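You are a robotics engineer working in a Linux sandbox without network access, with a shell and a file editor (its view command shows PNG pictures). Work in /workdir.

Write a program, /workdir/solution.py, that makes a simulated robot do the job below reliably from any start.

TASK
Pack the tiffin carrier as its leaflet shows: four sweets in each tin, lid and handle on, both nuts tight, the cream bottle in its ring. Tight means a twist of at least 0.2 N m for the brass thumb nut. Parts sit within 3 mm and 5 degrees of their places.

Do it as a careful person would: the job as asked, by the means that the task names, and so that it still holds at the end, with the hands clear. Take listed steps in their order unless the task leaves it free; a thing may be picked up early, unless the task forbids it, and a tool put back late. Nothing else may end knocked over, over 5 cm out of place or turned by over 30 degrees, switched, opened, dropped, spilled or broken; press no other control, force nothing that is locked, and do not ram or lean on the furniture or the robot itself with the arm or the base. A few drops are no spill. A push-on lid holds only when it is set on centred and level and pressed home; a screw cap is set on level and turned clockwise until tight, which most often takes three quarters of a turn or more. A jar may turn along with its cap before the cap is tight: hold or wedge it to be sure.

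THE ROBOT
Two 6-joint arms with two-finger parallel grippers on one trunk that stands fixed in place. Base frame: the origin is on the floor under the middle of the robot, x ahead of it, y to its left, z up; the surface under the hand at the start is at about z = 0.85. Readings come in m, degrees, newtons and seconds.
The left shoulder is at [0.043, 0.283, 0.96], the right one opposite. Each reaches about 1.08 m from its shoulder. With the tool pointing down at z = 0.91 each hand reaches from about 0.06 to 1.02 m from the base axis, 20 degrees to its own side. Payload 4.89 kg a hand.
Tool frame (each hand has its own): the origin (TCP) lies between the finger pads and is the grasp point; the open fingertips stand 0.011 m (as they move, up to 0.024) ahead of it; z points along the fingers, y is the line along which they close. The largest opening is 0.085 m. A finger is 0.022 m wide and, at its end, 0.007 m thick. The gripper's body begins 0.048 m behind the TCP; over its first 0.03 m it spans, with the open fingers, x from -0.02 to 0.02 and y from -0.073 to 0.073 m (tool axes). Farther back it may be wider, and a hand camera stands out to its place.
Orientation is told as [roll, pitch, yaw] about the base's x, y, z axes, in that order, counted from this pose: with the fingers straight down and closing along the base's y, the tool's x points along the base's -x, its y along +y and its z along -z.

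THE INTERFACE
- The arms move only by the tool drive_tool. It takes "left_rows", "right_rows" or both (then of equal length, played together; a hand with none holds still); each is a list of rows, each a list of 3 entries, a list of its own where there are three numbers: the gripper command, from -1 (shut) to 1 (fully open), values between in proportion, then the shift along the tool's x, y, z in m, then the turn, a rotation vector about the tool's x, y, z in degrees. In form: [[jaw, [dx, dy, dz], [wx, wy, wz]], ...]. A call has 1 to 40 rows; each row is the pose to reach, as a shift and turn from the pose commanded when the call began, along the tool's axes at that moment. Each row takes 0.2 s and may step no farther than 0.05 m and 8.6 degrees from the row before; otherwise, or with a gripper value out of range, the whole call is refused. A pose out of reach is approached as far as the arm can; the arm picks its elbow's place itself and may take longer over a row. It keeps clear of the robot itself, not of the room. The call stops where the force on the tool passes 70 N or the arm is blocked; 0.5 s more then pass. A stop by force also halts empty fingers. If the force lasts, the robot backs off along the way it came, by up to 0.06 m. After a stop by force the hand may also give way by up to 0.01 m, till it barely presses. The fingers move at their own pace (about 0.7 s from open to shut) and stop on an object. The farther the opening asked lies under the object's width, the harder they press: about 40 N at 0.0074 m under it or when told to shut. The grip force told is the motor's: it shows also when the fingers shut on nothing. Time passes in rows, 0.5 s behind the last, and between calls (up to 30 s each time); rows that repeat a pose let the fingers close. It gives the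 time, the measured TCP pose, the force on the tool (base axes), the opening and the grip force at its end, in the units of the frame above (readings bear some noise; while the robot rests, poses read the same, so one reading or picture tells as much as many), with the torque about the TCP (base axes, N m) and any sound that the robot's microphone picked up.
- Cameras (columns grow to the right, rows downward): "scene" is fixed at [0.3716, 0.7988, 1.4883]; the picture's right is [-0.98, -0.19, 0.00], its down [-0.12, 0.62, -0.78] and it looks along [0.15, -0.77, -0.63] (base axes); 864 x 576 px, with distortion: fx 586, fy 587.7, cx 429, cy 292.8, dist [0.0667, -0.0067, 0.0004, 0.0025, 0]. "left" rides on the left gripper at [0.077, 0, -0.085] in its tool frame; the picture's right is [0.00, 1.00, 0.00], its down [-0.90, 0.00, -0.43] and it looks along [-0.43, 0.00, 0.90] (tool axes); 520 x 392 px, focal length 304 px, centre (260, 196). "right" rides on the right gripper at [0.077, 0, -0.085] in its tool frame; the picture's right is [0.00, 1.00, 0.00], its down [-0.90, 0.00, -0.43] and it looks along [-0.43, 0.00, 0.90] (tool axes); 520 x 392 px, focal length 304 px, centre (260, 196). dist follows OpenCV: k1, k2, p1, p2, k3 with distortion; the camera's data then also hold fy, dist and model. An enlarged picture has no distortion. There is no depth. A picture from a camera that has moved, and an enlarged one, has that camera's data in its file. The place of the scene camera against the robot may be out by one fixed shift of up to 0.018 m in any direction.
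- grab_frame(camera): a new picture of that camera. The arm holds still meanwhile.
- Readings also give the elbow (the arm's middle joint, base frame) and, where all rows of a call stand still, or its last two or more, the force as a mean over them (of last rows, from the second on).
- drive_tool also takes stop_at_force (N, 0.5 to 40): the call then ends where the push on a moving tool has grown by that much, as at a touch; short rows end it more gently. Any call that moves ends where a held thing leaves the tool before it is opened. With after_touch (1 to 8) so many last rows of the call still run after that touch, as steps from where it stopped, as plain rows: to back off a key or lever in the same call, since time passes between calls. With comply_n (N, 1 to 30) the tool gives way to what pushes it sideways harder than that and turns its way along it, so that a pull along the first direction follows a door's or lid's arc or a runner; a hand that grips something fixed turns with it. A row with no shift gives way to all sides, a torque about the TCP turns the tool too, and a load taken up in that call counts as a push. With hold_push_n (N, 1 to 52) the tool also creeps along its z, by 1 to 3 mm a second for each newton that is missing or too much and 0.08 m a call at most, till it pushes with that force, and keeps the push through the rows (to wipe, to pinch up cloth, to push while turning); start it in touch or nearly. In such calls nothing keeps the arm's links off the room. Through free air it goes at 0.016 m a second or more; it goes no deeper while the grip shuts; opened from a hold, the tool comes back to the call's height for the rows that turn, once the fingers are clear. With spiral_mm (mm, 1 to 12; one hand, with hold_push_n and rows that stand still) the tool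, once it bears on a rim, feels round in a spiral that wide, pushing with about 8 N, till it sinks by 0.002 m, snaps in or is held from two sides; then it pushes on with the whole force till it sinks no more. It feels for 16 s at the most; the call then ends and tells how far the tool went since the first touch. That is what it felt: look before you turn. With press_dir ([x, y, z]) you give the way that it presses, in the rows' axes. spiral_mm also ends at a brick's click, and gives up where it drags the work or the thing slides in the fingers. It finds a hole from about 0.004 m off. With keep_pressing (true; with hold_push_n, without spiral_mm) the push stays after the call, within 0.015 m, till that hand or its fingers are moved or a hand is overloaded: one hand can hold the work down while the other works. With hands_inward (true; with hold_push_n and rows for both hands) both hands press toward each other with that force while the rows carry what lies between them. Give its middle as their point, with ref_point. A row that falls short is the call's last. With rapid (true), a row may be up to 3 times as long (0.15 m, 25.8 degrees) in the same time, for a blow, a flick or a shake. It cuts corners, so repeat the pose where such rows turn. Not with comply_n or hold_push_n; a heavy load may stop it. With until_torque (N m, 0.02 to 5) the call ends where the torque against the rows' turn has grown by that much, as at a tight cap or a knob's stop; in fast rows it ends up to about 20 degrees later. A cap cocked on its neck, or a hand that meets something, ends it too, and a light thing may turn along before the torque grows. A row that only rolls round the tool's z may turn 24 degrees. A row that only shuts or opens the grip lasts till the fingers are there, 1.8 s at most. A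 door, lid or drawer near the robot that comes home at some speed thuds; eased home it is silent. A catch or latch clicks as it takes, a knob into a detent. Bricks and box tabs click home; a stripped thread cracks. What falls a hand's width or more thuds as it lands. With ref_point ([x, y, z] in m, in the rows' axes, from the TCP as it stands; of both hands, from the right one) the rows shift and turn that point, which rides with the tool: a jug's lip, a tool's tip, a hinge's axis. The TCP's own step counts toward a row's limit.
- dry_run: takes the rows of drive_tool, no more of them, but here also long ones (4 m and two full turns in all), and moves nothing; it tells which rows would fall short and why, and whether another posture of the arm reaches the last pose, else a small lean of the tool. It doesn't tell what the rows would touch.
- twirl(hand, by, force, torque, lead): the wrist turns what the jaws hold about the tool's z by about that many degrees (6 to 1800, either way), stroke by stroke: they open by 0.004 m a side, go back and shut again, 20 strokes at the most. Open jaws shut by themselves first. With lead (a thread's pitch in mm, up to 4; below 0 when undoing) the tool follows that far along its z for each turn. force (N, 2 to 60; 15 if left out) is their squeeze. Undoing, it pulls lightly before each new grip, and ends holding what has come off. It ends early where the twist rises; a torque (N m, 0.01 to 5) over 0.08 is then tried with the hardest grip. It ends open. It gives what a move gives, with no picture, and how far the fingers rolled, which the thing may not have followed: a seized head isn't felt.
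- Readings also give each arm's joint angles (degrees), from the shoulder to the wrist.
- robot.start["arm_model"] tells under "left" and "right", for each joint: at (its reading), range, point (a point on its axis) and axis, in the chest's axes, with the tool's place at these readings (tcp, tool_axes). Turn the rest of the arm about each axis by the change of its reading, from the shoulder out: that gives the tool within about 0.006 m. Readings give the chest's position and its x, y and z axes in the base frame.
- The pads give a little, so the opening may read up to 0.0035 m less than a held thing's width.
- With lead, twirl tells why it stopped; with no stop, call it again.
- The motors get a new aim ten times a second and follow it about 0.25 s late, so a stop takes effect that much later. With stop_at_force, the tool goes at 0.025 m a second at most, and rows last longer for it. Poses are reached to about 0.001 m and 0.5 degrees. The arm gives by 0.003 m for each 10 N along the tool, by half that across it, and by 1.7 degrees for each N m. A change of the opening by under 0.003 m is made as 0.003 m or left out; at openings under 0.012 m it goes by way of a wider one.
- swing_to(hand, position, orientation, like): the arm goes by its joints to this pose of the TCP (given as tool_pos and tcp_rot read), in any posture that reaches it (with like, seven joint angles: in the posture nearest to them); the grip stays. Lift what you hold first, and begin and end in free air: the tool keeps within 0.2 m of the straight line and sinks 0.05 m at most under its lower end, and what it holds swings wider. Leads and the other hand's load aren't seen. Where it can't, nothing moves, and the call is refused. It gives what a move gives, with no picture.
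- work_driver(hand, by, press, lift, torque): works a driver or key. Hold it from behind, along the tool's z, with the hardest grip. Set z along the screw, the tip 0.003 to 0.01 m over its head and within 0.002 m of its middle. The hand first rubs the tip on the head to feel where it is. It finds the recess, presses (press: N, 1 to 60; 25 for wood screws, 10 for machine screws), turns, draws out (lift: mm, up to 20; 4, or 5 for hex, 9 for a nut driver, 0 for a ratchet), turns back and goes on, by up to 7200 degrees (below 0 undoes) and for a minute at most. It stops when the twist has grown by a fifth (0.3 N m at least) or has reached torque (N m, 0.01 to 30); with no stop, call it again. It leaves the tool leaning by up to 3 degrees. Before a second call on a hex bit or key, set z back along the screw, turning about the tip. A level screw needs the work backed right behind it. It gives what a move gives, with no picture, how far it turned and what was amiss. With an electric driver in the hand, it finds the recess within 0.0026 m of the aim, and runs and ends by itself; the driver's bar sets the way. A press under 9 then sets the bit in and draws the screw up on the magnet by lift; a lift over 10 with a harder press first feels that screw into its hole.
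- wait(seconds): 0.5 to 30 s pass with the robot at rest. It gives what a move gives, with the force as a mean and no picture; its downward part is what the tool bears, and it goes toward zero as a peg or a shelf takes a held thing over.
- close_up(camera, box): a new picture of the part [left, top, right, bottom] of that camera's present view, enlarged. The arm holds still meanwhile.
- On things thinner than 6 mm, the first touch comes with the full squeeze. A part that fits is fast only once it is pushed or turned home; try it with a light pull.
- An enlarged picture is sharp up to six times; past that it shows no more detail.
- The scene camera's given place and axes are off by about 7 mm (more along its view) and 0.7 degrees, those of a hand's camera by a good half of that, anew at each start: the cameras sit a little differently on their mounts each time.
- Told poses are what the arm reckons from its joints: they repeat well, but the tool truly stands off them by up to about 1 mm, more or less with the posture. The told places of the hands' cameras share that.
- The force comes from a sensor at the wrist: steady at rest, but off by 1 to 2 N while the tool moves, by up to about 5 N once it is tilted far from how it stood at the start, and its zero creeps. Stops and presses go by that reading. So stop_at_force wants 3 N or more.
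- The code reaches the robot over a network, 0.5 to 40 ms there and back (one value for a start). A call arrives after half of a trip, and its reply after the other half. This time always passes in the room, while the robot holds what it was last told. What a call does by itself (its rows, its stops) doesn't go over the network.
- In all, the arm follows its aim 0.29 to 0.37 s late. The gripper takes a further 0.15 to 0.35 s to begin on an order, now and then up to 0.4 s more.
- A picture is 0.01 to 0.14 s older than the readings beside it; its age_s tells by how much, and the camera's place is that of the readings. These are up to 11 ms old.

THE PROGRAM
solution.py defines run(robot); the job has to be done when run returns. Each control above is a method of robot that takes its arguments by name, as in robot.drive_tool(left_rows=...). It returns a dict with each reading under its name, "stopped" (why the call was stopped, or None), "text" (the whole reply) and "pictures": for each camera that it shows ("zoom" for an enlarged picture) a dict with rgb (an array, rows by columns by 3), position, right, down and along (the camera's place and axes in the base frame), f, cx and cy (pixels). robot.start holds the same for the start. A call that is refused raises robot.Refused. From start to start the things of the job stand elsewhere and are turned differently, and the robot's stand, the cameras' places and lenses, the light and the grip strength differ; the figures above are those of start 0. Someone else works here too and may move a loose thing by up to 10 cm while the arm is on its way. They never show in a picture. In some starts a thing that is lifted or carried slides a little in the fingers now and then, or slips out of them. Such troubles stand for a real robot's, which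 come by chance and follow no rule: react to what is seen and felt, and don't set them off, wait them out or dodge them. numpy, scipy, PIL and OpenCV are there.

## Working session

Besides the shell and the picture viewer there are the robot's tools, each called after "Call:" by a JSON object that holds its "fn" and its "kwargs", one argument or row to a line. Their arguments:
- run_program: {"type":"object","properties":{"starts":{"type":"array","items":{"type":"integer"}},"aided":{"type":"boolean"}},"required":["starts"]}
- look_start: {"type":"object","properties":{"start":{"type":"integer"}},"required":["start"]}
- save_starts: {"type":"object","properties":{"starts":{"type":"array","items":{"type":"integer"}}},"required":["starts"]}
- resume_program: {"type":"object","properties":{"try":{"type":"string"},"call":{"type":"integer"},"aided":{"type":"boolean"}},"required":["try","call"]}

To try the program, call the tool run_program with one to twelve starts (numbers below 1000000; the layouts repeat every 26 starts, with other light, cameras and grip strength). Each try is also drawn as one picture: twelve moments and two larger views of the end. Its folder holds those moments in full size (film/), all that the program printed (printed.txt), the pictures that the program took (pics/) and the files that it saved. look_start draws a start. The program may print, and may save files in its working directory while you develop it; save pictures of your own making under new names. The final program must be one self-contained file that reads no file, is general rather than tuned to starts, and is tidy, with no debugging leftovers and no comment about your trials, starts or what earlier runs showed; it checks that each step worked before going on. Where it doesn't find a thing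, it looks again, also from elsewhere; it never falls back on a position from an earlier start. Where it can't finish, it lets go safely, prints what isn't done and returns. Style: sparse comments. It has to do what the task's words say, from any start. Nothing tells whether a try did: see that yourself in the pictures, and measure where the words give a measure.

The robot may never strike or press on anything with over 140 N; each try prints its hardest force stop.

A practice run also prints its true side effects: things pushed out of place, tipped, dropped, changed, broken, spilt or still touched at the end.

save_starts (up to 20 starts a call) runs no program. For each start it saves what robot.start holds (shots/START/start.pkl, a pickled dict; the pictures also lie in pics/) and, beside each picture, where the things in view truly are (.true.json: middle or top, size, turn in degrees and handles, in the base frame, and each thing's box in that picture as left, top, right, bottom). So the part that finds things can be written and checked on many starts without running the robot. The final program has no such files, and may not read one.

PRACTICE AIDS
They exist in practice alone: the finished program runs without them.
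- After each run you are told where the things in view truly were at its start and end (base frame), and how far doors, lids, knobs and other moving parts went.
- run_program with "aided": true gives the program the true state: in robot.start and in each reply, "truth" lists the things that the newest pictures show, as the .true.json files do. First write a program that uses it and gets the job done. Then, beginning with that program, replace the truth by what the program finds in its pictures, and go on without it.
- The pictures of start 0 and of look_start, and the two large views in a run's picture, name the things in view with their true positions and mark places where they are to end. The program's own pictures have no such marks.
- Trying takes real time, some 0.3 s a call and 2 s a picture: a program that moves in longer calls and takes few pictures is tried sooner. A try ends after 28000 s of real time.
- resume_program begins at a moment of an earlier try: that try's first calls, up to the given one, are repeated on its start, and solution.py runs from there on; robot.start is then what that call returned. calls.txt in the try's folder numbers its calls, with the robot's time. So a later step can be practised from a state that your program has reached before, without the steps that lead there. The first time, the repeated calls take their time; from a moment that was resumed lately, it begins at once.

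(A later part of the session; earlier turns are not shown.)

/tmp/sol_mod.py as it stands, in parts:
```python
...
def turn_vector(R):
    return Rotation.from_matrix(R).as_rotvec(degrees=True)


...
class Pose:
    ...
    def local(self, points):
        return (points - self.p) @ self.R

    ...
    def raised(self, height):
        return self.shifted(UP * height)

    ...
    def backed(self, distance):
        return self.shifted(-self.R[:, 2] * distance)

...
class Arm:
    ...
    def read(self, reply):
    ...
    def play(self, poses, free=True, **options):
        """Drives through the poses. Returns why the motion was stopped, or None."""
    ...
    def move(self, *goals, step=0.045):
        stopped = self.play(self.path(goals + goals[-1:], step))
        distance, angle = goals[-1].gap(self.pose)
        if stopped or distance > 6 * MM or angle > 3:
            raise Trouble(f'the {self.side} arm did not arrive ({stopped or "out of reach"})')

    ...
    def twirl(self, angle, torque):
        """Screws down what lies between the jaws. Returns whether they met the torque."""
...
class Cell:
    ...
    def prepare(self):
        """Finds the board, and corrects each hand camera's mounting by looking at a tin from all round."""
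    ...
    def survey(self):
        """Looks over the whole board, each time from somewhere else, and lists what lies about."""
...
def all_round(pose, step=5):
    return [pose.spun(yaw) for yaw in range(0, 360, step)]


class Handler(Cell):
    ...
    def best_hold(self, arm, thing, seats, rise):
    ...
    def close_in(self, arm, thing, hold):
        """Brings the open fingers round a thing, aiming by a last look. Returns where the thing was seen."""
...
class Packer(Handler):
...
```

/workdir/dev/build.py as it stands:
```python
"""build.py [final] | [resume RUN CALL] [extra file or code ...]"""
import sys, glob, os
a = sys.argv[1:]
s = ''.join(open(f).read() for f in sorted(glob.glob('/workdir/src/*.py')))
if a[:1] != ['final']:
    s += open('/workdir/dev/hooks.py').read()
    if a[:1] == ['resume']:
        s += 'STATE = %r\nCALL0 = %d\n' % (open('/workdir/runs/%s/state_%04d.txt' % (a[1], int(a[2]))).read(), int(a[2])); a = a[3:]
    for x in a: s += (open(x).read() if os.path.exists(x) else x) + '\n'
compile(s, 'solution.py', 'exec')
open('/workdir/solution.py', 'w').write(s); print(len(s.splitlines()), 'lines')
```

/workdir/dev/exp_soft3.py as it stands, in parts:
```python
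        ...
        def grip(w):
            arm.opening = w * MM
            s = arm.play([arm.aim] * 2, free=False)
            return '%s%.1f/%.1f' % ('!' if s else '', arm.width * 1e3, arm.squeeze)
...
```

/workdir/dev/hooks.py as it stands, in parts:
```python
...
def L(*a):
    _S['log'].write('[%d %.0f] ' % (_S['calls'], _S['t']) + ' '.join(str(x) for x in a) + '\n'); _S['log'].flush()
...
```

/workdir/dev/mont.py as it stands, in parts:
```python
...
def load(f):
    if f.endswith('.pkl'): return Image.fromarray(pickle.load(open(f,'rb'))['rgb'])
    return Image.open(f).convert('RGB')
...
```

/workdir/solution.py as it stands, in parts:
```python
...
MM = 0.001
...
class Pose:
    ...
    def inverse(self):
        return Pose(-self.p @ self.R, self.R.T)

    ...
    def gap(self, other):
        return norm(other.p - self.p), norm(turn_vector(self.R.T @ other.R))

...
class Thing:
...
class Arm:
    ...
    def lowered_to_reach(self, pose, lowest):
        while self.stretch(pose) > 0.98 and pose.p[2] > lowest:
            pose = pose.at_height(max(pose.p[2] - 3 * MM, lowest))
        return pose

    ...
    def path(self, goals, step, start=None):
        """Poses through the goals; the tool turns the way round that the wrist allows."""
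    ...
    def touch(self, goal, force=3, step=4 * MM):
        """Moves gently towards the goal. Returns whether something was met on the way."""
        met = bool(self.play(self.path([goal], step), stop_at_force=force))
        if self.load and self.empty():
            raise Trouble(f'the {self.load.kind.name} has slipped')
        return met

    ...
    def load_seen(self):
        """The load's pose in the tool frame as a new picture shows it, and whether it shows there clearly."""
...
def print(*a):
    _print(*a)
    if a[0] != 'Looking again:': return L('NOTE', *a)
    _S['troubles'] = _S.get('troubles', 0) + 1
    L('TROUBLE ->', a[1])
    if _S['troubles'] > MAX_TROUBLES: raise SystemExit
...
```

```bash
cd /workdir; grep -h NOTE runs/038*/log.txt | cut -c1-400; cat src/50_job.py
```

```text
[129 67] NOTE dry keys ['every row is in reach', 'pictures', 'stopped', 'text']
[135 106] NOTE Traceback (most recent call last):
[132 66] NOTE dry keys ['every row is in reach', 'pictures', 'stopped', 'text']
[137 105] NOTE Traceback (most recent call last):
[130 68] NOTE dry keys ['every row is in reach', 'pictures', 'stopped', 'text']
[135 107] NOTE Traceback (most recent call last):
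[129 68] NOTE dry keys ['every row is in reach', 'pictures', 'stopped', 'text']
[134 107] NOTE Traceback (most recent call last):


# ---------------------------------------------------------------- handling

DETOUR = 100
PATIENCE = 14
SNUG, TIGHT = 0.1, (0.3, 0.25, 0.22)
NUDGES = [0, 0] + [1.1 * MM * heading(yaw) for yaw in (0, 180, 60, 240, 120, 300)]


def all_round(pose, step=5):
    return [pose.spun(yaw) for yaw in range(0, 360, step)]


class Handler(Cell):
    """Finds, takes and sets down loose things."""

    def __init__(self, robot):
        super().__init__(robot)
        self.refused = robot.Refused

    def tightness(self, arm, pose, opening, obstacles):
        """A penalty for lack of room, at this pose and on the way up from it."""
        low = pose(corners(gripper_boxes(opening)))
        if (low[:, 2] < np.where(self.board.inset(low) > -2 * MM, BOARD, TABLE) + 2.5 * MM).any():
            return np.inf
        least = ROOMY
        starts = [pose, pose.backed(0.04)] if tilt_of(-pose.axis) > 2 else [pose]
        for rise, start in itertools.product(np.arange(0, self.carrier.height + 0.03 - pose.p[2], 0.025), starts):
            least = min(least, arm.clearance(start.raised(rise), opening, obstacles))
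            if least < 1.2 * MM:
                return np.inf
        return 12 * np.log(ROOMY / least)

    def best_seat(self, arm, load, hold, seats, rise):
        """Of the poses (in base axes) that the load may take, the one that suits the arm best, with its cost."""
        obstacles, to_tool = self.obstacles(seats[0].p), load.pose.inverse()
        options = [(arm.effort((seat @ to_tool).raised(rise)) + arm.effort(seat @ to_tool) / 4, seat) for seat in seats]
        return cheapest(options, lambda seat: self.tightness(arm, seat @ to_tool, self.release_opening(load.kind, hold), obstacles),
                        lambda seat: arm.manages(seat @ to_tool))

    @staticmethod
    def release_opening(kind, hold):
        return hold.width + (5 if kind.small else 12) * MM

    def best_hold(self, arm, thing, seats, rise):
        obstacles = self.obstacles(thing.middle, without=thing)

        def penalty(hold):
            tight = self.tightness(arm, hold.pose, hold.open, obstacles)
            if thing.kind.small or tight == np.inf:
                return tight
            load = Thing(thing.kind, hold.pose.inverse() @ thing.pose)
            return tight + min(self.best_seat(arm, load, hold, seats, rise)[0], DETOUR)

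        options = [(hold.cost + arm.effort(hold.pose.backed(0.05)), hold) for hold in thing.kind.holds(thing.pose)]
        cost, hold = cheapest(options, penalty, lambda hold: arm.manages(hold.pose))
        if thing.kind.small:
            cost += min(DETOUR, *(arm.effort(Pose(seat.p + (rise + 0.03) * UP, DOWN)) for seat in seats[::len(seats) // 2]))
        return cost, hold

    def inspect(self, arm, thing):
        """Looks closely at a thing and corrects what is known of it. Returns whether it is there."""
        views = self.circle_round(arm, thing.middle, thing.kind.radius + 25 * MM, without=thing)
        if thing.kind.small:
            found = identify(thing.pose.p, views, self.stances(thing.pose.p), reach=12 * MM)
            thing.kind, thing.pose, thing.score = found.kind, found.pose, found.score
            return thing.score > 0.27
        thing.pose, thing.score = fit_large(thing.kind.shape, thing.pose, views, (4, 4, 2, 2, 2, 5))
        return thing.score > 0.5

    def sure(self, kind):
        return [thing for thing in self.loose if thing.kind is kind and thing.score > LIKELY]

    def candidates(self, kind):
        """What to take, as (thing, kind): things of this kind, else what crowds them, else things that may be of it."""
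        sure = sorted(self.sure(kind), key=lambda thing: thing.pose.tilt - 20 * thing.score)
        crowd = [(min(norm((thing.middle - other.middle) * LEVEL) for other in sure), thing)
                 for thing in self.loose if sure and thing.kind.small and thing.kind is not kind and thing.score > LIKELY]
        doubtful = [thing for thing in self.loose if kind.small and thing.score <= LIKELY]
        doubtful.sort(key=lambda thing: -thing.score - 0.1 * (thing.kind is kind))
        return ([(thing, kind) for thing in sure]
                + [(thing, thing.kind) for distance, thing in sorted(crowd, key=lambda entry: entry[0]) if distance < 0.1]
                + [(thing, kind) for thing in doubtful[:6]])

    def seek(self, candidates, seats, rise):
        """The first candidate that proves to be of its kind and can be taken, with the arm and the hold for it."""
        for thing, kind in candidates:
            plans = [(self.best_hold(arm, thing, seats, rise)[0], arm) for arm in self.arms]
            cost, arm = min(plans, key=lambda plan: plan[0])
            if cost == np.inf:
                arm = self.nearer_arm(thing.middle)
            expected = thing.score > LIKELY
            if expected and not kind.soft:
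                self.carrier.measure(self.sight_carrier(arm))
            if not self.inspect(arm, thing):
                self.loose.remove(thing)
                if expected:
                    raise Trouble(f'the {kind.name} is no longer there')
            elif thing.kind is kind:
                for taker in sorted(self.arms, key=lambda each: self.best_hold(each, thing, seats, rise)[0] - 25 * (each is arm)):
                    self.park(taker.other)
                    hold = self.best_hold(taker, thing, seats, rise)[1]
                    if hold:
                        return taker, thing, hold
        raise Trouble('the next part was not found where it can be taken')

    def nearer_arm(self, point):
        return min(self.arms, key=lambda arm: norm(arm.base - point) + 0.05 * arm.parked)

    def sight_carrier(self, arm, count=3):
        top = self.carrier.top_pose
        target = vec(*top.p[:2], (top.p[2] + BOARD + ROD_TOP) / 2)
        views = []
        for back, side in ((0.13, 0.09), (0.06, 0), (0.13, -0.09))[::3 - count or 1]:
            if self.view_from(arm, target, vec(target[0] - back, target[1] + side * arm.sign, self.carrier.height + 0.17)):
                views.append(arm.look_at(target, 0.115))
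        return views

    def close_in(self, arm, thing, hold):
        """Brings the open fingers round a thing, aiming by a last look. Returns where the thing was seen."""
        kind = thing.kind
        self.go(arm, hold.pose.backed(0.04), hold.open)
        view = arm.look_at(thing.middle, kind.radius + 12 * MM)
        if kind.small:
            found = best_guess(kind, [(thing.pose, 1, (1.5, 1.5, 0.3, 0.3, 0.3, 0.3))], [view], lattice(4 * MM))
            pose, there = found.pose, found.score > 0.14
        else:
            pose, share = fit(kind.shape, thing.pose, [view], (1.5, 1.5, 0.5, 0.3, 0.3, 1), (3, 1.5, 0.8))
            there = share > 0.4
        if not there:
            raise Trouble(f'the {kind.name} is no longer there')
        goal = pose @ thing.pose.inverse() @ hold.pose
        if goal.backed(0.04).gap(arm.pose)[0] > 0.8 * MM:
            arm.move(goal.backed(0.03))
        if arm.touch(goal) and goal.gap(arm.pose)[0] > 3 * MM:
            arm.move(goal.backed(0.04))
            raise Trouble(f'the fingers met something at the {kind.name}')
        return pose

    def pick(self, arm, thing, hold):
        kind, pose = thing.kind, self.close_in(arm, thing, hold)
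        self.loose.remove(thing)
        arm.take(kind, pose, hold)
        arm.move(arm.lowered_to_reach(arm.aim.raised(0.06), arm.aim.p[2] + 0.02), step=0.02)
        arm.regard_load()

    def let_go(self, arm):
        """Opens the fingers a little and draws them back. Returns the thing as it was left."""
        thing = Thing(arm.load.kind, arm.pose @ arm.load.pose)
        arm.grip(max(self.release_opening(thing.kind, arm.hold), arm.opening + 4 * MM))
        arm.load = None
        arm.move(arm.aim.backed(0.04), step=0.015)
        return thing

    def free_spots(self, arm, radius):
        cells = GRID[::5, ::5].reshape(-1, 3) + BOARD * UP
        cells = cells[self.board.inset(cells) > 75 * MM]
        taken = np.vstack([self.carrier.body] + [thing.body for thing in self.loose])
        space = cKDTree(taken[:, :2]).query(cells[:, :2])[0] - radius
        merit = np.minimum(space, 0.05) - 0.08 * norm(cells - self.board.pose(vec(-0.05, -0.05 * arm.sign, 0)))
        spots = []
        for k in np.argsort(-merit):
            if space[k] > 8 * MM and all(norm(cells[k] - spot) > 0.05 for spot in spots) and len(spots) < 6:
                spots.append(cells[k])
        return spots

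    def resting_places(self, arm):
        """Lists of poses for the load: upright on a free spot, else lying ready to be stood up, else as it was found."""
        kind, stances = arm.load.kind, [[UP]]
        if kind.small:
            stances += [[turn(heading(yaw) * tilt) @ UP for yaw in range(0, 360, 30)] for tilt in range(5, kind.steady + 1, 5)]
            stances += [[turn(vec(tilt, 0, 0)) @ UP for tilt in (slope, -slope)] for slope in (86, 94, 100)]
        for axes, lift, spot in itertools.product(stances, (0, 3 * MM, 6 * MM), self.free_spots(arm, kind.radius)):
            poses = [Pose(spot + UP * (lift + (kind.shape.depth(axis) if kind.small else 0)), turn(lean_of(axis))) for axis in axes]
            yield [q for pose in poses for q in all_round(pose, 15)]
        yield [arm.origin]

    def set_aside(self, arm):
        seats = (self.best_seat(arm, arm.load, arm.hold, poses, 0.05)[1] for poses in self.resting_places(arm))
        seat = next(filter(None, seats), None)
        if seat is None:
            raise Trouble(f'there is no room to set the {arm.load.kind.name} down')
        self.go(arm, (seat @ arm.load.pose.inverse()).raised(0.03))
        with contextlib.suppress(Trouble):
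            arm.regard_load()
        self.lower_load(arm, seat @ arm.load.pose.inverse())

    def lower_load(self, arm, tool):
        """Lowers the load, straight through this pose of the tool, until something bears it, and lets go."""
        bottom = tool(arm.load.body)[:, 2].min()
        arm.touch(tool.raised(min(BOARD - bottom, 0) - MM), step=3 * MM)
        self.loose.append(self.let_go(arm))

    def empty_hands(self):
        for arm in self.arms:
            if arm.load and not arm.empty():
                self.set_aside(arm)
            arm.load = None


# ---------------------------------------------------------------- the job

class Packer(Handler):
    def next_step(self):
        """The part that the leaflet asks for next, the poses it may end in, the height to come from and how to put it there."""
        carrier = self.carrier
        count = len(carrier.layers) - 1
        if carrier.free_slots:
            return carrier.filling, all_round(self.slot_pose(carrier.free_slots[0])), 45 * MM, self.put_sweet
        if count < 5:
            kind = (TINS + [COVER, YOKE])[count]
            return kind, all_round(carrier.pose.raised(kind.seat), 180), ROD_TOP + 8 * MM - kind.eyelet - kind.seat, self.put_layer
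        if carrier.bare_rods:
            seats = [q for side in carrier.bare_rods for q in all_round(self.nut_pose(side), 15)]
            return THUMB_NUT, seats, 15 * MM, self.put_nut
        return CREAM, all_round(self.bottle_pose(), 15), 35 * MM, self.put_bottle

    def slot_pose(self, slot):
        return self.carrier.top_pose @ Pose(vec(*slot, 9) * MM + UP * self.carrier.filling.shape.height / 2)

    def nut_pose(self, side):
        return self.carrier.pose @ Pose([side * ROD, 0, ROD_TOP + NUT.height / 2])

    def bottle_pose(self):
        return self.carrier.pose @ Pose(vec(0, 92.3, 7.5) * MM + UP * BOTTLE.height / 2)

    def advance(self):
        """Packs the next part, or brings it or whatever lies in its way to a better place."""
        if not self.carrier.bare_rods and not self.carrier.tight:
            return self.tighten_nuts()
        kind, seats, rise, _ = self.next_step()
        strays = [thing for thing in self.loose if thing.score > POSSIBLE and self.carrier.carries(thing)]
        if strays and not self.inspect(self.nearer_arm(strays[0].middle), strays[0]):
            return self.loose.remove(strays[0])
        arm, thing, hold = self.seek([(stray, stray.kind) for stray in strays[:1]] or self.candidates(kind), seats, rise)
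        self.pick(arm, thing, hold)
        _, seats, rise, put = self.next_step()
        ready = thing.kind is kind and not (kind.small and (thing.pose.tilt > 4 or not arm.holds_squarely()))
        seat = self.best_seat(arm, arm.load, hold, seats, rise)[1] if ready and not strays else None
        if seat is None:
            self.set_aside(arm)
        else:
            put(arm, seat, rise)

    def recover(self):
        """Empties the hands and looks everything over again; a part that is missed may have landed in its place."""
        self.empty_hands()
        self.survey()
        kind, arm = self.next_step()[0], self.nearer_arm(self.carrier.pose.p)
        if self.carrier.top.kind is YOKE:
            self.check_nuts(arm)
        if len(self.sure(kind)) < len(self.carrier.free_slots):
            self.check_sweets(arm, SLOTS)
        if not self.sure(kind):
            with contextlib.suppress(Trouble):
                if kind is CREAM:
                    self.check_bottle(arm)
                elif not kind.small:
                    self.check_layer(arm, kind)

    def missing(self):
        carrier = self.carrier
        layers = (TINS + [COVER, YOKE])[len(carrier.layers) - 1:]
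        sweets = len(carrier.free_slots) + 4 * sum(kind in TINS for kind in layers)
        return ([kind.name for kind in layers] + ['sweet'] * sweets + ['nut'] * len(carrier.bare_rods)
                + ['tightening'] * (not carrier.tight) + [CREAM.name] * (carrier.bottle is None))

    def work(self):
        """Goes on as long as the job gets nearer to its end."""
        fewest, stalled, unsure = np.inf, 0, True
        while self.missing() and stalled < PATIENCE:
            try:
                if not all(arm.calibrated for arm in self.arms):
                    self.prepare()
                if unsure:
                    self.recover()
                unsure = False
                if self.missing():
                    self.advance()
            except (Trouble, self.refused) as trouble:
                print('Looking again:', trouble)
                unsure = True
            stalled = 0 if len(self.missing()) < fewest else stalled + 1
            fewest = min(fewest, len(self.missing()))

    def retire(self):
        with contextlib.suppress(Trouble, self.refused):
            self.empty_hands()
        for arm in self.arms:
            with contextlib.suppress(Trouble, self.refused):
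                if arm.load:
                    self.lower_load(arm, arm.aim)
            with contextlib.suppress(Trouble, self.refused):
                self.park(arm)

    def guide(self, arm, seat):
        """A function that gives the tool's pose for the load at a height over its seat, as both were last seen."""
        local = self.carrier.pose.inverse() @ seat
        return lambda height, shift=0: (self.carrier.pose @ local).raised(height).shifted(shift) @ arm.load.pose.inverse()

    def put_layer(self, arm, seat, rise):
        carrier, kind, tool = self.carrier, arm.load.kind, self.guide(arm, seat)
        self.go(arm, arm.lowered_to_reach(tool(rise + 20 * MM), tool(rise).p[2]))
        for shift in NUDGES:
            arm.regard_load()
            view = arm.look_at(carrier.pose(UP * 0.12), 0.15)
            if view.sees(carrier.top_pose(carrier.outline().table[:, :3])).mean() > 0.12:
                carrier.measure([view], (1, 1, 0.3, 0.1, 0.1, 0.3), 0.3)
            arm.move(tool(rise, shift))
            if not arm.touch(tool(rise - 17 * MM, shift), step=2 * MM):
                break
            arm.move(tool(rise, shift))
        else:
            raise Trouble(f'the {kind.name} does not go on the rods')
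        for shift in NUDGES[:2] + NUDGES:
            if not arm.touch(tool(-6 * MM, shift), force=5):
                raise Trouble(f'nothing bears the {kind.name}')
            if arm.pose.p[2] > tool(2 * MM).p[2]:
                arm.regard_load()
            height = (arm.pose @ arm.load.pose).p[2] - seat.p[2]
            if height < 2 * MM:
                break
            arm.move(tool(height + 2 * MM, shift))
        if height > 10 * MM:
            raise Trouble(f'the {kind.name} sticks on the rods')
        self.let_go(arm)
        self.check_layer(arm, kind)

    def check_layer(self, arm, kind):
        """Counts a layer as packed if it is seen on its seat, and else as loose."""
        carrier, views = self.carrier, self.sight_carrier(arm)
        seat = carrier.pose.raised(kind.seat)
        pose, share = fit(kind.shape, seat, views, (2, 2, 3, 2, 2, 2), (5, 2.5, 1.2))
        if share < 0.45:
            raise Trouble(f'the {kind.name} is not on the carrier')
        if abs(pose.p[2] - seat.p[2]) > 2.5 * MM or pose.tilt > 2.5:
            self.loose.append(Thing(kind, pose))
        else:
            carrier.layers.append(Thing(kind, carrier.pose.inverse() @ pose))
            carrier.sweets = {}
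            carrier.measure(views)

    def put_sweet(self, arm, seat, rise):
        carrier, kind = self.carrier, arm.load.kind
        local = carrier.top_pose.inverse() @ seat

        def tool(height):
            return (carrier.top_pose @ local).raised(height) @ arm.load.pose.inverse()

        self.go(arm, arm.lowered_to_reach(tool(0).at_height(carrier.height + 0.05), tool(rise).p[2]))
        for height in (25 * MM, 12 * MM):
            arm.regard_load()
            carrier.measure([arm.look_at(carrier.top_pose(UP * 0.03), 0.08)], (2, 2, 0.3, 0.1, 0.1, 1))
            arm.move(tool(height), step=0.03)
        arm.touch(tool(0.5 * MM), step=2 * MM)
        self.let_go(arm)
        carrier.sweets[carrier.free_slots[0]] = Thing(kind, local)
        self.check_sweets(arm, list(carrier.sweets))

    def ring_filled(self, slot, views):
        seat = self.slot_pose(slot)
        found = best_guess(self.carrier.filling, [(seat, 1, (2, 2, 1.5, 5, 5, 0.1))], views, lattice(4 * MM))
        centred = norm((found.pose.p - seat.p) * LEVEL) < 3 * MM and found.pose.tilt < 7
        return found.score > POSSIBLE and centred and topped(found, views)

    def check_sweets(self, arm, slots):
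        """Notes which of these rings hold an upright sweet. If one does not, looks for a sweet adrift in the tin."""
        carrier, views = self.carrier, []
        kind, target = carrier.filling, carrier.top_pose(UP * 0.025)
        for eyes in (((0.02, 0.04), (0.08, -0.04)), ((0.02, -0.05), (0.08, 0.05))):
            for back, side in eyes:
                if self.view_from(arm, target, vec(target[0] - back, target[1] - side * arm.sign, carrier.height + 0.12)):
                    views.append(arm.look_at(target, 0.07))
            carrier.measure(views, (2, 2, 0.5, 0.2, 0.2, 1))
            carrier.sweets = {slot: Thing(kind, carrier.top_pose.inverse() @ self.slot_pose(slot))
                              for slot in slots if self.ring_filled(slot, views)}
            if len(carrier.sweets) == len(slots):
                return
        views = [view.without(carrier.top_pose(sweet.body) for sweet in carrier.sweets.values()) for view in views]
        spots = [self.slot_pose(slot).p for slot in carrier.free_slots + [(0, 0)]]
        found = [identify(spot, views, self.stances(spot), [kind], 16 * MM) for spot in spots]
        found = [thing for thing in found if thing.score > POSSIBLE and (thing.pose.tilt > 13 or topped(thing, views))]
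        self.loose += sorted(found, key=lambda thing: -thing.score)[:1]

    @staticmethod
    def enters(arm, tool):
        """Lowers a nut onto its rod, feeling for the hole if need be. Returns whether it came to rest on the thread."""
        arm.move(tool(4 * MM))
        met, entered = arm.touch(tool(-13 * MM), force=8, step=1.5 * MM), tool(-5.5 * MM).p[2]
        if met and arm.pose.p[2] > entered:
            arm.feel_for_hole()
        return met and arm.pose.p[2] < entered

    def put_nut(self, arm, seat, rise):
        """Runs a nut down until it nearly bears; tightened alone, it would lever the lid up."""
        carrier, tool = self.carrier, self.guide(arm, seat)
        side = int(np.sign(carrier.pose.local(seat.p)[0]))
        self.go(arm, arm.lowered_to_reach(tool(0.05), tool(rise).p[2]))
        for _ in range(4):
            arm.regard_load()
            carrier.measure([arm.look_at(carrier.pose(vec(side * 0.04, 0, 0.17)), 0.11)], (2, 2, 0.3, 0.1, 0.1, 1), 0.3)
            arm.move(arm.lowered_to_reach(tool(rise + 10 * MM), tool(rise).p[2]))
            arm.regard_load()
            view = arm.look_at(carrier.pose(vec(side * ROD, 0, 0.17)), 0.025)
            carrier.pose, _ = fit(rods_outline(165, [side]), carrier.pose, [view], (1, 1, 0.2, 0.01, 0.01, 0.01), (3, 1.5, 1))
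            if self.enters(arm, tool):
                break
            arm.move(arm.lowered_to_reach(tool(0.05), tool(rise).p[2]))
        else:
            raise Trouble('the nut does not go on the rod')
        arm.twirl(1700, SNUG)
        self.let_go(arm)
        carrier.nuts[side] = Thing(THUMB_NUT, Pose([side * ROD, 0, NUT_SEAT + NUT.height / 2]))
        self.check_nuts(arm)
        if side not in carrier.nuts:
            raise Trouble('the nut is not on its rod')

    def check_nuts(self, arm):
        """Notes which rods bear a nut, and how high it sits."""
        carrier, views = self.carrier, self.sight_carrier(arm)
        carrier.measure(views, (4, 4, 1.5, 1, 1, 5))
        for side in (1, -1):
            guess = self.nut_pose(side).raised(NUT_SEAT - ROD_TOP), 1, (1.5, 1.5, 3, 1, 1, 0.1)
            found = best_guess(THUMB_NUT, [guess], views, np.outer(np.arange(-4, 9, 2) * MM, UP))
            carrier.nuts[side] = Thing(THUMB_NUT, carrier.pose.inverse() @ found.pose)
            if found.score < 0.2:
                del carrier.nuts[side]
                carrier.tight = False

    def close_in_on_nut(self, arm, side, lean):
        """Brings the open fingers round a nut on its rod, with the hand leaning outwards."""
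        nut = Thing(THUMB_NUT, Pose(self.carrier.pose(self.carrier.nuts[side].pose.p)))
        across = self.carrier.pose.R[:, 1] * side
        approach = turn(across * lean) @ -UP
        closings = [across] if lean else map(heading, range(0, 360, 10))
        holds = [Hold(pinch(nut.pose.p, closing, approach, (8 if lean else 3) * MM, 27 * MM), 27, 11, 0, 0) for closing in closings]
        self.close_in(arm, nut, min(holds, key=lambda hold: arm.effort(hold.pose.backed(0.05))))

    @contextlib.contextmanager
    def steadied(self, arm, side):
        """Keeps the carrier from turning, with the fingers loosely round one nut."""
        self.close_in_on_nut(arm, side, 45)
        arm.grip(30.5 * MM)
        arm.move(arm.aim.shifted(self.carrier.pose.R[:, 1] * side * 2 * MM))
        arm.steadying = True
        try:
            yield
        finally:
            arm.steadying = False
            arm.grip(38 * MM)
            arm.move(arm.aim.backed(0.04), step=0.015)

    def turn_nut(self, side, angle, torques):
        """Returns whether the nut resisted one of these torques; weak fingers slip before they reach the higher ones."""
        arm = max(self.arms, key=lambda arm: arm.sign * side * self.carrier.pose.R[1, 0])
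        with self.steadied(arm.other, -side):
            self.close_in_on_nut(arm, side, 0)
            met = any(arm.twirl(angle, torque) for torque in torques)
            arm.move(arm.aim.backed(0.04), step=0.015)
        self.check_nuts(arm)
        return met

    def tighten_nuts(self):
        """Tightens the nuts in turn, gently at first, until both have held twice; one may ease the other."""
        carrier, firm = self.carrier, 0
        order = sorted(carrier.nuts, key=lambda side: -carrier.nuts[side].pose.p[2])
        for (angle, torques), side in zip([(1700, [SNUG])] * 2 + [(120, TIGHT)] * 8, itertools.cycle(order)):
            firm = firm + 1 if self.turn_nut(side, angle, torques) and torques is TIGHT else 0
            if firm == 4 or carrier.bare_rods:
                break
        gaps = [nut.pose.p[2] - NUT.height / 2 - NUT_SEAT for nut in carrier.nuts.values()]
        carrier.tight = firm >= len(gaps) == 2 and max(gaps) < 2.5 * MM and carrier.top.pose.tilt < 2.5
        if not carrier.tight:
            raise Trouble('the nuts are not tight')

    def put_bottle(self, arm, seat, rise):
        carrier, tool = self.carrier, self.guide(arm, seat)
        self.go(arm, arm.lowered_to_reach(tool(0.19), tool(rise).p[2]))
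        for height in (rise + 15 * MM, rise):
            arm.regard_load()
            view = arm.look_at(carrier.pose(vec(0, 92.3, 25) * MM), 0.04)
            carrier.pose, share = fit(Outline(BOTTLE_RING), carrier.pose, [view], (2, 2, 0.3, 0.01, 0.01, 0.01))
            if share < 0.4:
                raise Trouble('the ring is not where it was')
            arm.move(tool(height), step=0.03)
        for shift in NUDGES[1:]:
            arm.move(tool(28 * MM, shift))
            arm.touch(tool(-6 * MM, shift), step=3 * MM)
            if arm.pose.p[2] < tool(6 * MM).p[2]:
                break
        else:
            raise Trouble('the bottle does not go into its ring')
        self.let_go(arm)
        self.check_bottle(arm)

    def check_bottle(self, arm):
        seat = self.bottle_pose()
        found = best_guess(CREAM, [(seat, 1, (2, 2, 3, 3, 3, 0.1))], self.circle_round(arm, seat.p, 0.06), lattice(2 * MM))
        if found.score < 0.2 or norm(found.pose.p - seat.p) > 4 * MM:
            raise Trouble('the bottle is not in its ring')
        self.carrier.bottle = Thing(CREAM, self.carrier.pose.inverse() @ found.pose)


def run(robot):
    packer = Packer(robot)
    packer.work()
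    packer.retire()
    missing = collections.Counter(packer.missing())
    print('Not done: ' + ', '.join(f'{count} x {name}' for name, count in missing.items()) if missing else 'The carrier is packed.')
```

```bash
cd /workdir; cat dev/exp_soft3.py | head -60; cat > dev/exp_twirl.py <<'EOF'
def EXPERIMENT(robot):
    p = Packer(robot); p.prepare(); p.survey()
    arm = p.arms[1]
    things = [t for t in p.loose if t.kind.soft and t.score > 0.36 and t.pose.tilt < 5]
    for n, thing in enumerate(things[:8]):
        try:
            hold = p.best_hold(arm, thing, all_round(thing.pose), 0.03)[1]
            if hold is None: continue
            p.close_in(arm, thing, hold)
            base = arm.aim
            for k in range(2):
                force = (2, 3, 4)[(n + k) % 3]
                t0 = robot.wait(seconds=0.5)['time']
                r = robot.twirl(hand='right', by=-6, force=force, lead=-1 if n % 4 else -4)
                arm.read(r)
                L('NOTE twirl', thing.kind.name[:3], force, 'dt %.1f' % (r['time'] - t0), r['right_grip_width'], r['right_finger_force'], r['stopped'], 'moved', np.round(base.local(arm.pose.p) * 1e3, 1), np.round(turn_vector(base.R.T @ arm.pose.R), 1),
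                  [x for x in r['text'].split('\n') if not x.startswith(('left', 'right', 'chest', 'time'))])
                arm.read(robot.wait(seconds=1)); L('NOTE after', arm.width, arm.squeeze)
                arm.aim = arm.pose
                if arm.width < 0.034:
                    arm.opening = arm.width
                    s = arm.play([arm.aim.raised(0.005), arm.aim.raised(0.01), arm.aim.raised(0.01)]); L('NOTE lifted', s, arm.width, arm.squeeze)
                    s = arm.play([base.raised(0.005), base, base]); L('NOTE lowered', s, arm.width, arm.squeeze)
                arm.grip(hold.open)
                arm.move(base)
            arm.move(arm.aim.backed(0.04))
        except Trouble as e:
            L('NOTE skipped', e)
            with contextlib.suppress(Trouble): arm.move(arm.aim.backed(0.03))
EOF
python3 dev/build.py dev/exp_twirl.py; ls shots | head -30; ls shots/0 shots/0/pics 2>/dev/null
```

```text
ASKS = [32.0, 31.6, 31.2, 30.7]
def EXPERIMENT(robot):
    p = Packer(robot); p.prepare(); p.survey()
    rng = np.random.default_rng(int(robot.start['pictures']['scene']['rgb'].sum() % 9973))
    things = [t for t in p.loose if t.kind.soft and t.score > 0.36 and t.pose.tilt < 5]
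    things = [t for t in things if t.kind is not SWEETS[1]] + [t for t in things if t.kind is SWEETS[1]][:1]
    for thing in sorted(things, key=lambda t: t.pose.p[1]):
        kind = thing.kind; arm = p.arms[1]
        def grip(w):
            arm.opening = w * MM
            s = arm.play([arm.aim] * 2, free=False)
            return '%s%.1f/%.1f' % ('!' if s else '', arm.width * 1e3, arm.squeeze)
        try:
            hold = p.best_hold(arm, thing, all_round(thing.pose), 0.03)[1]
            if hold is None: continue
            pose = p.close_in(arm, thing, hold); base = arm.aim
            for ask in list(rng.permutation(ASKS)) + list(rng.permutation(ASKS)) * (kind is not SWEETS[1]):
                res = [grip(w) for w in (ask + 3.3, ask, ask)]
                arm.hold, arm.load = hold, Thing(kind, arm.pose.inverse() @ pose); arm.load.pose.p[1] = 0; arm.gripped = arm.load.pose
                up = arm.lowered_to_reach(base.raised(0.06), 0.9); side = up.shifted(vec(-0.044, 0, 0.0))
                stop = arm.play(arm.path([up], 0.02) + [side, side, up, up])
                seen, clear = arm.load_seen()
                L('NOTE trial', kind.name[:3], '%.0f,%.0f' % tuple(thing.pose.p[:2] * 1e3), ask, ' '.join(res), '|', bool(stop), clear, ((seen.p - arm.gripped.p) * 1e3).round(1).tolist())
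                if stop or not clear:
                    break
                arm.play(arm.path([base] * 2, 0.02)); arm.load = None
                grip(hold.open / MM)
                if '!' in ''.join(res): break
            else:
                arm.move(arm.aim.backed(0.04)); continue
            if arm.load and clear: arm.play(arm.path([up, base, base], 0.02))
            arm.load = None; grip(hold.open / MM)
            arm.move(arm.aim.backed(0.04))
        except Trouble as e:
            L('NOTE skipped', kind.name[:3], e); arm.load = None
            with contextlib.suppress(Trouble): arm.move(arm.aim.backed(0.03))
2053 lines
0
1
10
11
12
13
14
15
16
17
18
19
2
20
21
22
23
24
25
3
4
5
6
7
8
9
shots/0:
pics
start.pkl

shots/0/pics:
000_left.json
000_left.png
000_left.true.json
000_right.json
000_right.png
000_right.true.json
000_scene.json
000_scene.png
000_scene.true.json
```

Call:
{"fn": "run_program", "kwargs": {
  "starts": [102,114]
}}

```text
start 102: the program ran to its end; ended at 112 s after 135 calls; force stops 0; side effects: pinto tako2 broken; picture: runs/039_start102/film.png
truly, at the start (base frame, m): tiffin frame middle [0.591, -0.07, 0.945], turned -90.0 degrees; green tiffin tin middle [0.642, 0.323, 0.882], turned 156.0 degrees; coconut pudding middle [0.567, -0.413, 0.868], turned 90.0 degrees; coconut pudding middle [0.567, -0.347, 0.868], turned 107.0 degrees; coconut pudding middle [0.567, -0.281, 0.868], turned 124.0 degrees; coconut pudding middle [0.583, -0.212, 0.868], turned 53.0 degrees; yellow tiffin tin middle [0.62, 0.105, 0.882], turned 0.0 degrees; golden yolk sweet middle [0.627, -0.427, 0.871], turned -54.0 degrees; golden yolk sweet middle [0.631, -0.347, 0.871], turned 107.0 degrees; golden yolk sweet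 middle [0.653, -0.277, 0.871], turned -175.0 degrees; golden yolk sweet middle [0.656, -0.194, 0.871], turned 21.0 degrees; pink tiffin tin middle [0.458, -0.385, 0.882], turned -90.0 degrees; flower dumpling middle [0.505, -0.269, 0.871], turned -83.0 degrees; flower dumpling middle [0.771, -0.36, 0.863], turned 47.0 degrees; flower dumpling middle [0.74, -0.277, 0.863], turned -18.0 degrees; flower dumpling middle [0.711, -0.184, 0.871], turned -76.0 degrees
truly, at the end (base frame, m): tiffin frame middle [0.591, -0.07, 0.945], turned -90.0 degrees; green tiffin tin middle [0.642, 0.323, 0.882], turned 156.0 degrees; coconut pudding middle [0.567, -0.413, 0.868], turned 90.0 degrees; coconut pudding middle [0.567, -0.347, 0.868], turned 107.0 degrees; coconut pudding middle [0.566, -0.28, 0.868], turned 130.0 degrees; coconut pudding middle [0.583, -0.212, 0.868], turned 53.0 degrees; yellow tiffin tin middle [0.62, 0.105, 0.882], turned 0.0 degrees; golden yolk sweet middle [0.627, -0.427, 0.871], turned -54.0 degrees; golden yolk sweet middle [0.631, -0.347, 0.871], turned 107.0 degrees; golden yolk sweet middle [0.653, -0.277, 0.871], turned -175.0 degrees; pink tiffin tin middle [0.458, -0.385, 0.882], turned -90.0 degrees; flower dumpling middle [0.505, -0.269, 0.871], turned -83.0 degrees; flower dumpling middle [0.771, -0.36, 0.863], turned 47.0 degrees; blue tiffin lid middle [0.461, 0.28, 0.869], turned 88.0 degrees; tiffin handle middle [0.435, -0.18, 0.887], turned -90.0 degrees; little cream bottle middle [0.415, 0.114, 0.895], turned -2.0 degrees
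Traceback (most recent call last):
  File "solution.py", line 2017, in run
    try: (EXPERIMENT or _run)(robot)
         ~~~~~~~~~~~~~~~~~~~~^^^^^^^
  File "solution.py", line 2037, in EXPERIMENT
    r = robot.twirl(hand='right', by=-6, force=force, lead=-1 if n % 4 else -4)
  File "solution.py", line 2005, in g
    if nm == 'twirl': L('twirl', k['by'], k['torque'], 'rolled', r.get('fingers rolled'), 'strokes', r.get('strokes'), r['stopped'], [(x, r[x]) for x in r if 'sound' in x])
                                          ~^^^^^^^^^^
KeyError: 'torque'

start 114: the program ran to its end; ended at 114 s after 135 calls; force stops 0; side effects: pinto tako3 broken; picture: runs/039_start114/film.png
truly, at the start (base frame, m): tiffin frame middle [0.591, -0.02, 0.945], turned -90.0 degrees; green tiffin tin middle [0.692, 0.336, 0.882], turned -106.0 degrees; coconut pudding middle [0.567, -0.363, 0.868], turned 90.0 degrees; coconut pudding middle [0.559, -0.308, 0.868], turned 40.0 degrees; coconut pudding middle [0.392, 0.004, 0.868], turned 125.0 degrees; coconut pudding middle [0.567, -0.165, 0.868], turned 141.0 degrees; yellow tiffin tin middle [0.62, 0.155, 0.882], turned 0.0 degrees; golden yolk sweet middle [0.603, -0.433, 0.867], turned 168.0 degrees; golden yolk sweet middle [0.631, -0.297, 0.871], turned 107.0 degrees; golden yolk sweet middle [0.642, -0.233, 0.871], turned 33.0 degrees; golden yolk sweet middle [0.651, -0.15, 0.871], turned 108.0 degrees; pink tiffin tin middle [0.416, -0.339, 0.882], turned -73.0 degrees; flower dumpling middle [0.676, -0.378, 0.871], turned 54.0 degrees; flower dumpling middle [0.695, -0.297, 0.871], turned 107.0 degrees; flower dumpling middle [0.74, -0.184, 0.865], turned -63.0 degrees; flower dumpling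 middle [0.739, -0.126, 0.863], turned -88.0 degrees
truly, at the end (base frame, m): tiffin frame middle [0.591, -0.02, 0.945], turned -90.0 degrees; green tiffin tin middle [0.692, 0.336, 0.882], turned -106.0 degrees; coconut pudding middle [0.567, -0.363, 0.868], turned 90.0 degrees; coconut pudding middle [0.559, -0.308, 0.868], turned 40.0 degrees; coconut pudding middle [0.392, 0.004, 0.868], turned 125.0 degrees; coconut pudding middle [0.567, -0.166, 0.868], turned 148.0 degrees; yellow tiffin tin middle [0.62, 0.155, 0.882], turned 0.0 degrees; golden yolk sweet middle [0.603, -0.433, 0.867], turned 168.0 degrees; golden yolk sweet middle [0.642, -0.233, 0.871], turned 33.0 degrees; golden yolk sweet middle [0.651, -0.15, 0.871], turned 108.0 degrees; pink tiffin tin middle [0.416, -0.339, 0.882], turned -73.0 degrees; blue tiffin lid middle [0.43, 0.382, 0.868], turned -80.0 degrees; tiffin handle middle [0.435, -0.13, 0.887], turned -90.0 degrees; little cream bottle middle [0.396, -0.102, 0.895], turned -6.0 degrees; brass thumb nut middle [0.472, 0.068, 0.868], turned -55.0 degrees; brass thumb nut middle [0.507, -0.193, 0.868], turned 133.0 degrees
Traceback (most recent call last):
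  File "solution.py", line 2017, in run
    try: (EXPERIMENT or _run)(robot)
         ~~~~~~~~~~~~~~~~~~~~^^^^^^^
  File "solution.py", line 2037, in EXPERIMENT
    r = robot.twirl(hand='right', by=-6, force=force, lead=-1 if n % 4 else -4)
  File "solution.py", line 2005, in g
    if nm == 'twirl': L('twirl', k['by'], k['torque'], 'rolled', r.get('fingers rolled'), 'strokes', r.get('strokes'), r['stopped'], [(x, r[x]) for x in r if 'sound' in x])
                                          ~^^^^^^^^^^
KeyError: 'torque'
```

```bash
cd /workdir; sed -i "s/k\['by'\], k\['torque'\]/k['by'], k.get('torque')/" dev/*hooks*.py src/*hook*.py 2>/dev/null; cat > dev/exp_wedge.py <<'EOF'
def EXPERIMENT(robot):
    p = Packer(robot); p.prepare(); p.survey()
    arm = p.arms[1]
    things = [t for t in p.loose if t.kind.soft and t.score > 0.36 and t.pose.tilt < 5]
    for n, thing in enumerate(things[:8]):
        kind = thing.kind
        try:
            hold = p.best_hold(arm, thing, all_round(thing.pose), 0.03)[1]
            if hold is None: continue
            pose = p.close_in(arm, thing, hold)
            base = arm.aim
            for ask in (31.3, 30.5):
                arm.move(base.backed(0.018))
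                arm.grip(ask * MM); w0 = arm.width; f0 = arm.force[2]
                met = arm.touch(base, force=4, step=2 * MM)
                L('NOTE wedge', kind.name[:3], ask, '%.1f' % (w0 * 1e3), 'met', met, 'short %.1f' % (base.gap(arm.pose)[0] * 1e3), '%.1f/%.1f' % (arm.width * 1e3, arm.squeeze), 'fz %.1f' % (arm.force[2] - f0))
                if not met:
                    arm.hold, arm.load = hold, Thing(kind, arm.pose.inverse() @ pose); arm.load.pose.p[1] = 0; arm.gripped = arm.load.pose
                    up = arm.lowered_to_reach(base.raised(0.03), 0.89)
                    stop = arm.play(arm.path([up, up], 0.02))
                    seen, clear = arm.load_seen()
                    L('NOTE lifted', stop, clear, ((seen.p - arm.gripped.p) * 1e3).round(1).tolist(), '%.1f/%.1f' % (arm.width * 1e3, arm.squeeze))
                    if clear: arm.play(arm.path([base] * 2, 0.02))
                    arm.load = None
                arm.grip(hold.open)
                if met: break
            arm.move(arm.aim.backed(0.04))
        except Trouble as e:
            L('NOTE skipped', e); arm.load = None
            with contextlib.suppress(Trouble): arm.move(arm.aim.backed(0.03))
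EOF
python3 dev/build.py dev/exp_wedge.py; grep -n "nm == 'twirl'" solution.py; python3 - <<'EOF'
import json
d=json.load(open('/workdir/shots/0/pics/000_scene.true.json'))
print(type(d), list(d)[:10] if isinstance(d,dict) else len(d))
x=d if isinstance(d,list) else d[list(d)[0]]
for t in (x if isinstance(x,list) else [x]): print(json.dumps(t)[:220])
EOF
```

```text
2054 lines
2005:                if nm == 'twirl': L('twirl', k['by'], k.get('torque'), 'rolled', r.get('fingers rolled'), 'strokes', r.get('strokes'), r['stopped'], [(x, r[x]) for x in r if 'sound' in x])
2006:                elif r.get('stopped') and 'stop_at_force' not in k or VERBOSE(k): L(nm, 'stopped:', r.get('stopped'), '|', ' ; '.join(x for x in r['text'].split('\n') if not any(w in x for w in ('joint', 'elbow', 'chest', 'time:', ('left_' if 'right_rows' in k or k.get('hand') == 'right' else 'right_')))) if nm == 'twirl' or VERBOSE(k) else '')
<class 'dict'> ['time_s', 'things']
0.0
```

Call:
{"fn": "run_program", "kwargs": {
  "starts": [102]
}}

```text
start 102: the program ran to its end; ended at 231 s after 205 calls; force stops 0; side effects: none; picture: runs/040_start102/film.png
truly, at the start (base frame, m): tiffin frame middle [0.591, -0.07, 0.945], turned -90.0 degrees; green tiffin tin middle [0.642, 0.323, 0.882], turned 156.0 degrees; coconut pudding middle [0.567, -0.413, 0.868], turned 90.0 degrees; coconut pudding middle [0.567, -0.347, 0.868], turned 107.0 degrees; coconut pudding middle [0.567, -0.281, 0.868], turned 124.0 degrees; coconut pudding middle [0.583, -0.212, 0.868], turned 53.0 degrees; yellow tiffin tin middle [0.62, 0.105, 0.882], turned 0.0 degrees; golden yolk sweet middle [0.627, -0.427, 0.871], turned -54.0 degrees; golden yolk sweet middle [0.631, -0.347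, 0.871], turned 107.0 degrees; golden yolk sweet middle [0.653, -0.277, 0.871], turned -175.0 degrees; golden yolk sweet middle [0.656, -0.194, 0.871], turned 21.0 degrees; pink tiffin tin middle [0.458, -0.385, 0.882], turned -90.0 degrees; flower dumpling middle [0.505, -0.269, 0.871], turned -83.0 degrees; flower dumpling middle [0.771, -0.36, 0.863], turned 47.0 degrees; flower dumpling middle [0.74, -0.277, 0.863], turned -18.0 degrees; flower dumpling middle [0.711, -0.184, 0.871], turned -76.0 degrees
truly, at the end (base frame, m): tiffin frame middle [0.591, -0.07, 0.945], turned -90.0 degrees; green tiffin tin middle [0.642, 0.323, 0.882], turned 156.0 degrees; coconut pudding middle [0.567, -0.413, 0.868], turned 90.0 degrees; coconut pudding middle [0.567, -0.347, 0.868], turned 106.0 degrees; coconut pudding middle [0.567, -0.281, 0.868], turned 124.0 degrees; coconut pudding middle [0.583, -0.211, 0.868], turned 54.0 degrees; yellow tiffin tin middle [0.62, 0.105, 0.882], turned 0.0 degrees; golden yolk sweet middle [0.627, -0.427, 0.871], turned -54.0 degrees; golden yolk sweet middle [0.631, -0.347, 0.871], turned 107.0 degrees; golden yolk sweet middle [0.653, -0.277, 0.871], turned -175.0 degrees; golden yolk sweet middle [0.656, -0.194, 0.871], turned 22.0 degrees; pink tiffin tin middle [0.458, -0.385, 0.882], turned -90.0 degrees; flower dumpling middle [0.505, -0.268, 0.871], turned -85.0 degrees; flower dumpling middle [0.772, -0.362, 0.863], turned 46.0 degrees; flower dumpling middle [0.74, -0.277, 0.863], turned -16.0 degrees; flower dumpling middle [0.711, -0.184, 0.871], turned -76.0 degrees
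```

```bash
cd /workdir; grep -h NOTE runs/040*/log.txt | cut -c1-200; python3 - <<'EOF'
import json
d=json.load(open('/workdir/shots/0/pics/000_scene.true.json'))
for t in d['things']: print(json.dumps(t)[:200])
EOF
```

```text
[136 110] NOTE wedge coc 31.3 31.2 met True short 9.1 31.2/0.1 fz 0.4
[145 125] NOTE wedge coc 31.3 31.2 met True short 8.2 31.5/0.6 fz 0.1
[153 140] NOTE wedge flo 31.3 31.5 met False short 0.5 31.9/0.3 fz 1.2
[155 142] NOTE lifted None True [-0.1, 0.3, -1.4] 31.9/0.1
[160 150] NOTE wedge flo 30.5 30.8 met True short 8.2 31.2/0.8 fz 0.8
[169 165] NOTE wedge coc 31.3 31.5 met True short 7.4 31.9/1.0 fz 0.5
[177 180] NOTE wedge flo 31.3 30.8 met True short 7.7 31.2/0.3 fz 0.6
[186 196] NOTE wedge gol 31.3 31.2 met True short 8.4 32.3/2.2 fz 0.4
[195 212] NOTE wedge coc 31.3 31.2 met True short 8.2 31.2/0.2 fz 0.9
[203 228] NOTE wedge flo 31.3 31.2 met True short 7.6 31.5/1.4 fz 0.0
{"name": "tiffin frame", "centre": [0.641, -0.02, 0.945], "size": [0.174, 0.176, 0.175], "yaw": -90.0, "tilt": 0, "foot_top_z": [0.858, 1.033], "box": [316, 163, 413, 286]}
{"name": "green tiffin tin", "centre": [0.745, 0.326, 0.882], "size": [0.168, 0.124, 0.048], "yaw": -3.0, "tilt": 0, "foot_top_z": [0.858, 0.906], "box": [160, 343, 279, 434]}
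{"name": "coconut pudding", "centre": [0.753, -0.393, 0.868], "size": [0.033, 0.033, 0.02], "yaw": 162.0, "tilt": 0, "foot_top_z": [0.858, 0.878], "box": [354, 162, 369, 170]}
{"name": "coconut pudding", "centre": [0.627, -0.43, 0.864], "size": [0.033, 0.033, 0.02], "yaw": 136.0, "tilt": 25, "foot_top_z": [0.846, 0.883], "box": [422, 159, 425, 167]}
{"name": "coconut pudding", "centre": [0.558, -0.153, 0.868], "size": [0.033, 0.033, 0.02], "yaw": 10.0, "tilt": 0, "foot_top_z": [0.858, 0.878], "box": [415, 217, 433, 233]}
{"name": "coconut pudding", "centre": [0.433, -0.014, 0.865], "size": [0.033, 0.033, 0.02], "yaw": -98.0, "tilt": 31, "foot_top_z": [0.847, 0.884], "box": [470, 265, 490, 285]}
{"name": "yellow tiffin tin", "centre": [0.67, 0.155, 0.882], "size": [0.168, 0.124, 0.048], "yaw": 0.0, "tilt": 0, "foot_top_z": [0.858, 0.906], "box": [264, 277, 368, 350]}
{"name": "golden yolk sweet", "centre": [0.681, -0.363, 0.871], "size": [0.033, 0.033, 0.026], "yaw": 90.0, "tilt": 0, "foot_top_z": [0.858, 0.884]}
{"name": "golden yolk sweet", "centre": [0.656, -0.291, 0.871], "size": [0.033, 0.033, 0.026], "yaw": -108.0, "tilt": 0, "foot_top_z": [0.858, 0.884]}
{"name": "golden yolk sweet", "centre": [0.784, -0.245, 0.867], "size": [0.033, 0.033, 0.026], "yaw": -84.0, "tilt": 20, "foot_top_z": [0.848, 0.885], "box": [321, 186, 338, 202]}
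{"name": "golden yolk sweet", "centre": [0.686, -0.214, 0.871], "size": [0.033, 0.033, 0.026], "yaw": 31.0, "tilt": 0, "foot_top_z": [0.858, 0.884], "box": [362, 195, 372, 212]}
{"name": "pink tiffin tin", "centre": [0.495, -0.359, 0.882], "size": [0.168, 0.124, 0.048], "yaw": 90.0, "tilt": 0, "foot_top_z": [0.858, 0.906], "box": [442, 152, 500, 195]}
{"name": "flower dumpling", "centre": [0.578, -0.233, 0.871], "size": [0.033, 0.033, 0.026], "yaw": -159.0, "tilt": 0, "foot_top_z": [0.858, 0.884], "box": [418, 195, 431, 212]}
{"name": "flower dumpling", "centre": [0.728, -0.278, 0.871], "size": [0.033, 0.033, 0.026], "yaw": 89.0, "tilt": 0, "foot_top_z": [0.858, 0.884], "box": [350, 179, 366, 195]}
{"name": "flower dumpling", "centre": [0.788, -0.104, 0.863], "size": [0.033, 0.033, 0.026], "yaw": -104.0, "tilt": 0, "foot_top_z": [0.85, 0.876], "box": [295, 221, 313, 239]}
{"name": "flower dumpling", "centre": [0.745, -0.165, 0.871], "size": [0.033, 0.033, 0.026], "yaw": 141.0, "tilt": 0, "foot_top_z": [0.858, 0.884], "box": [325, 204, 342, 221]}
```

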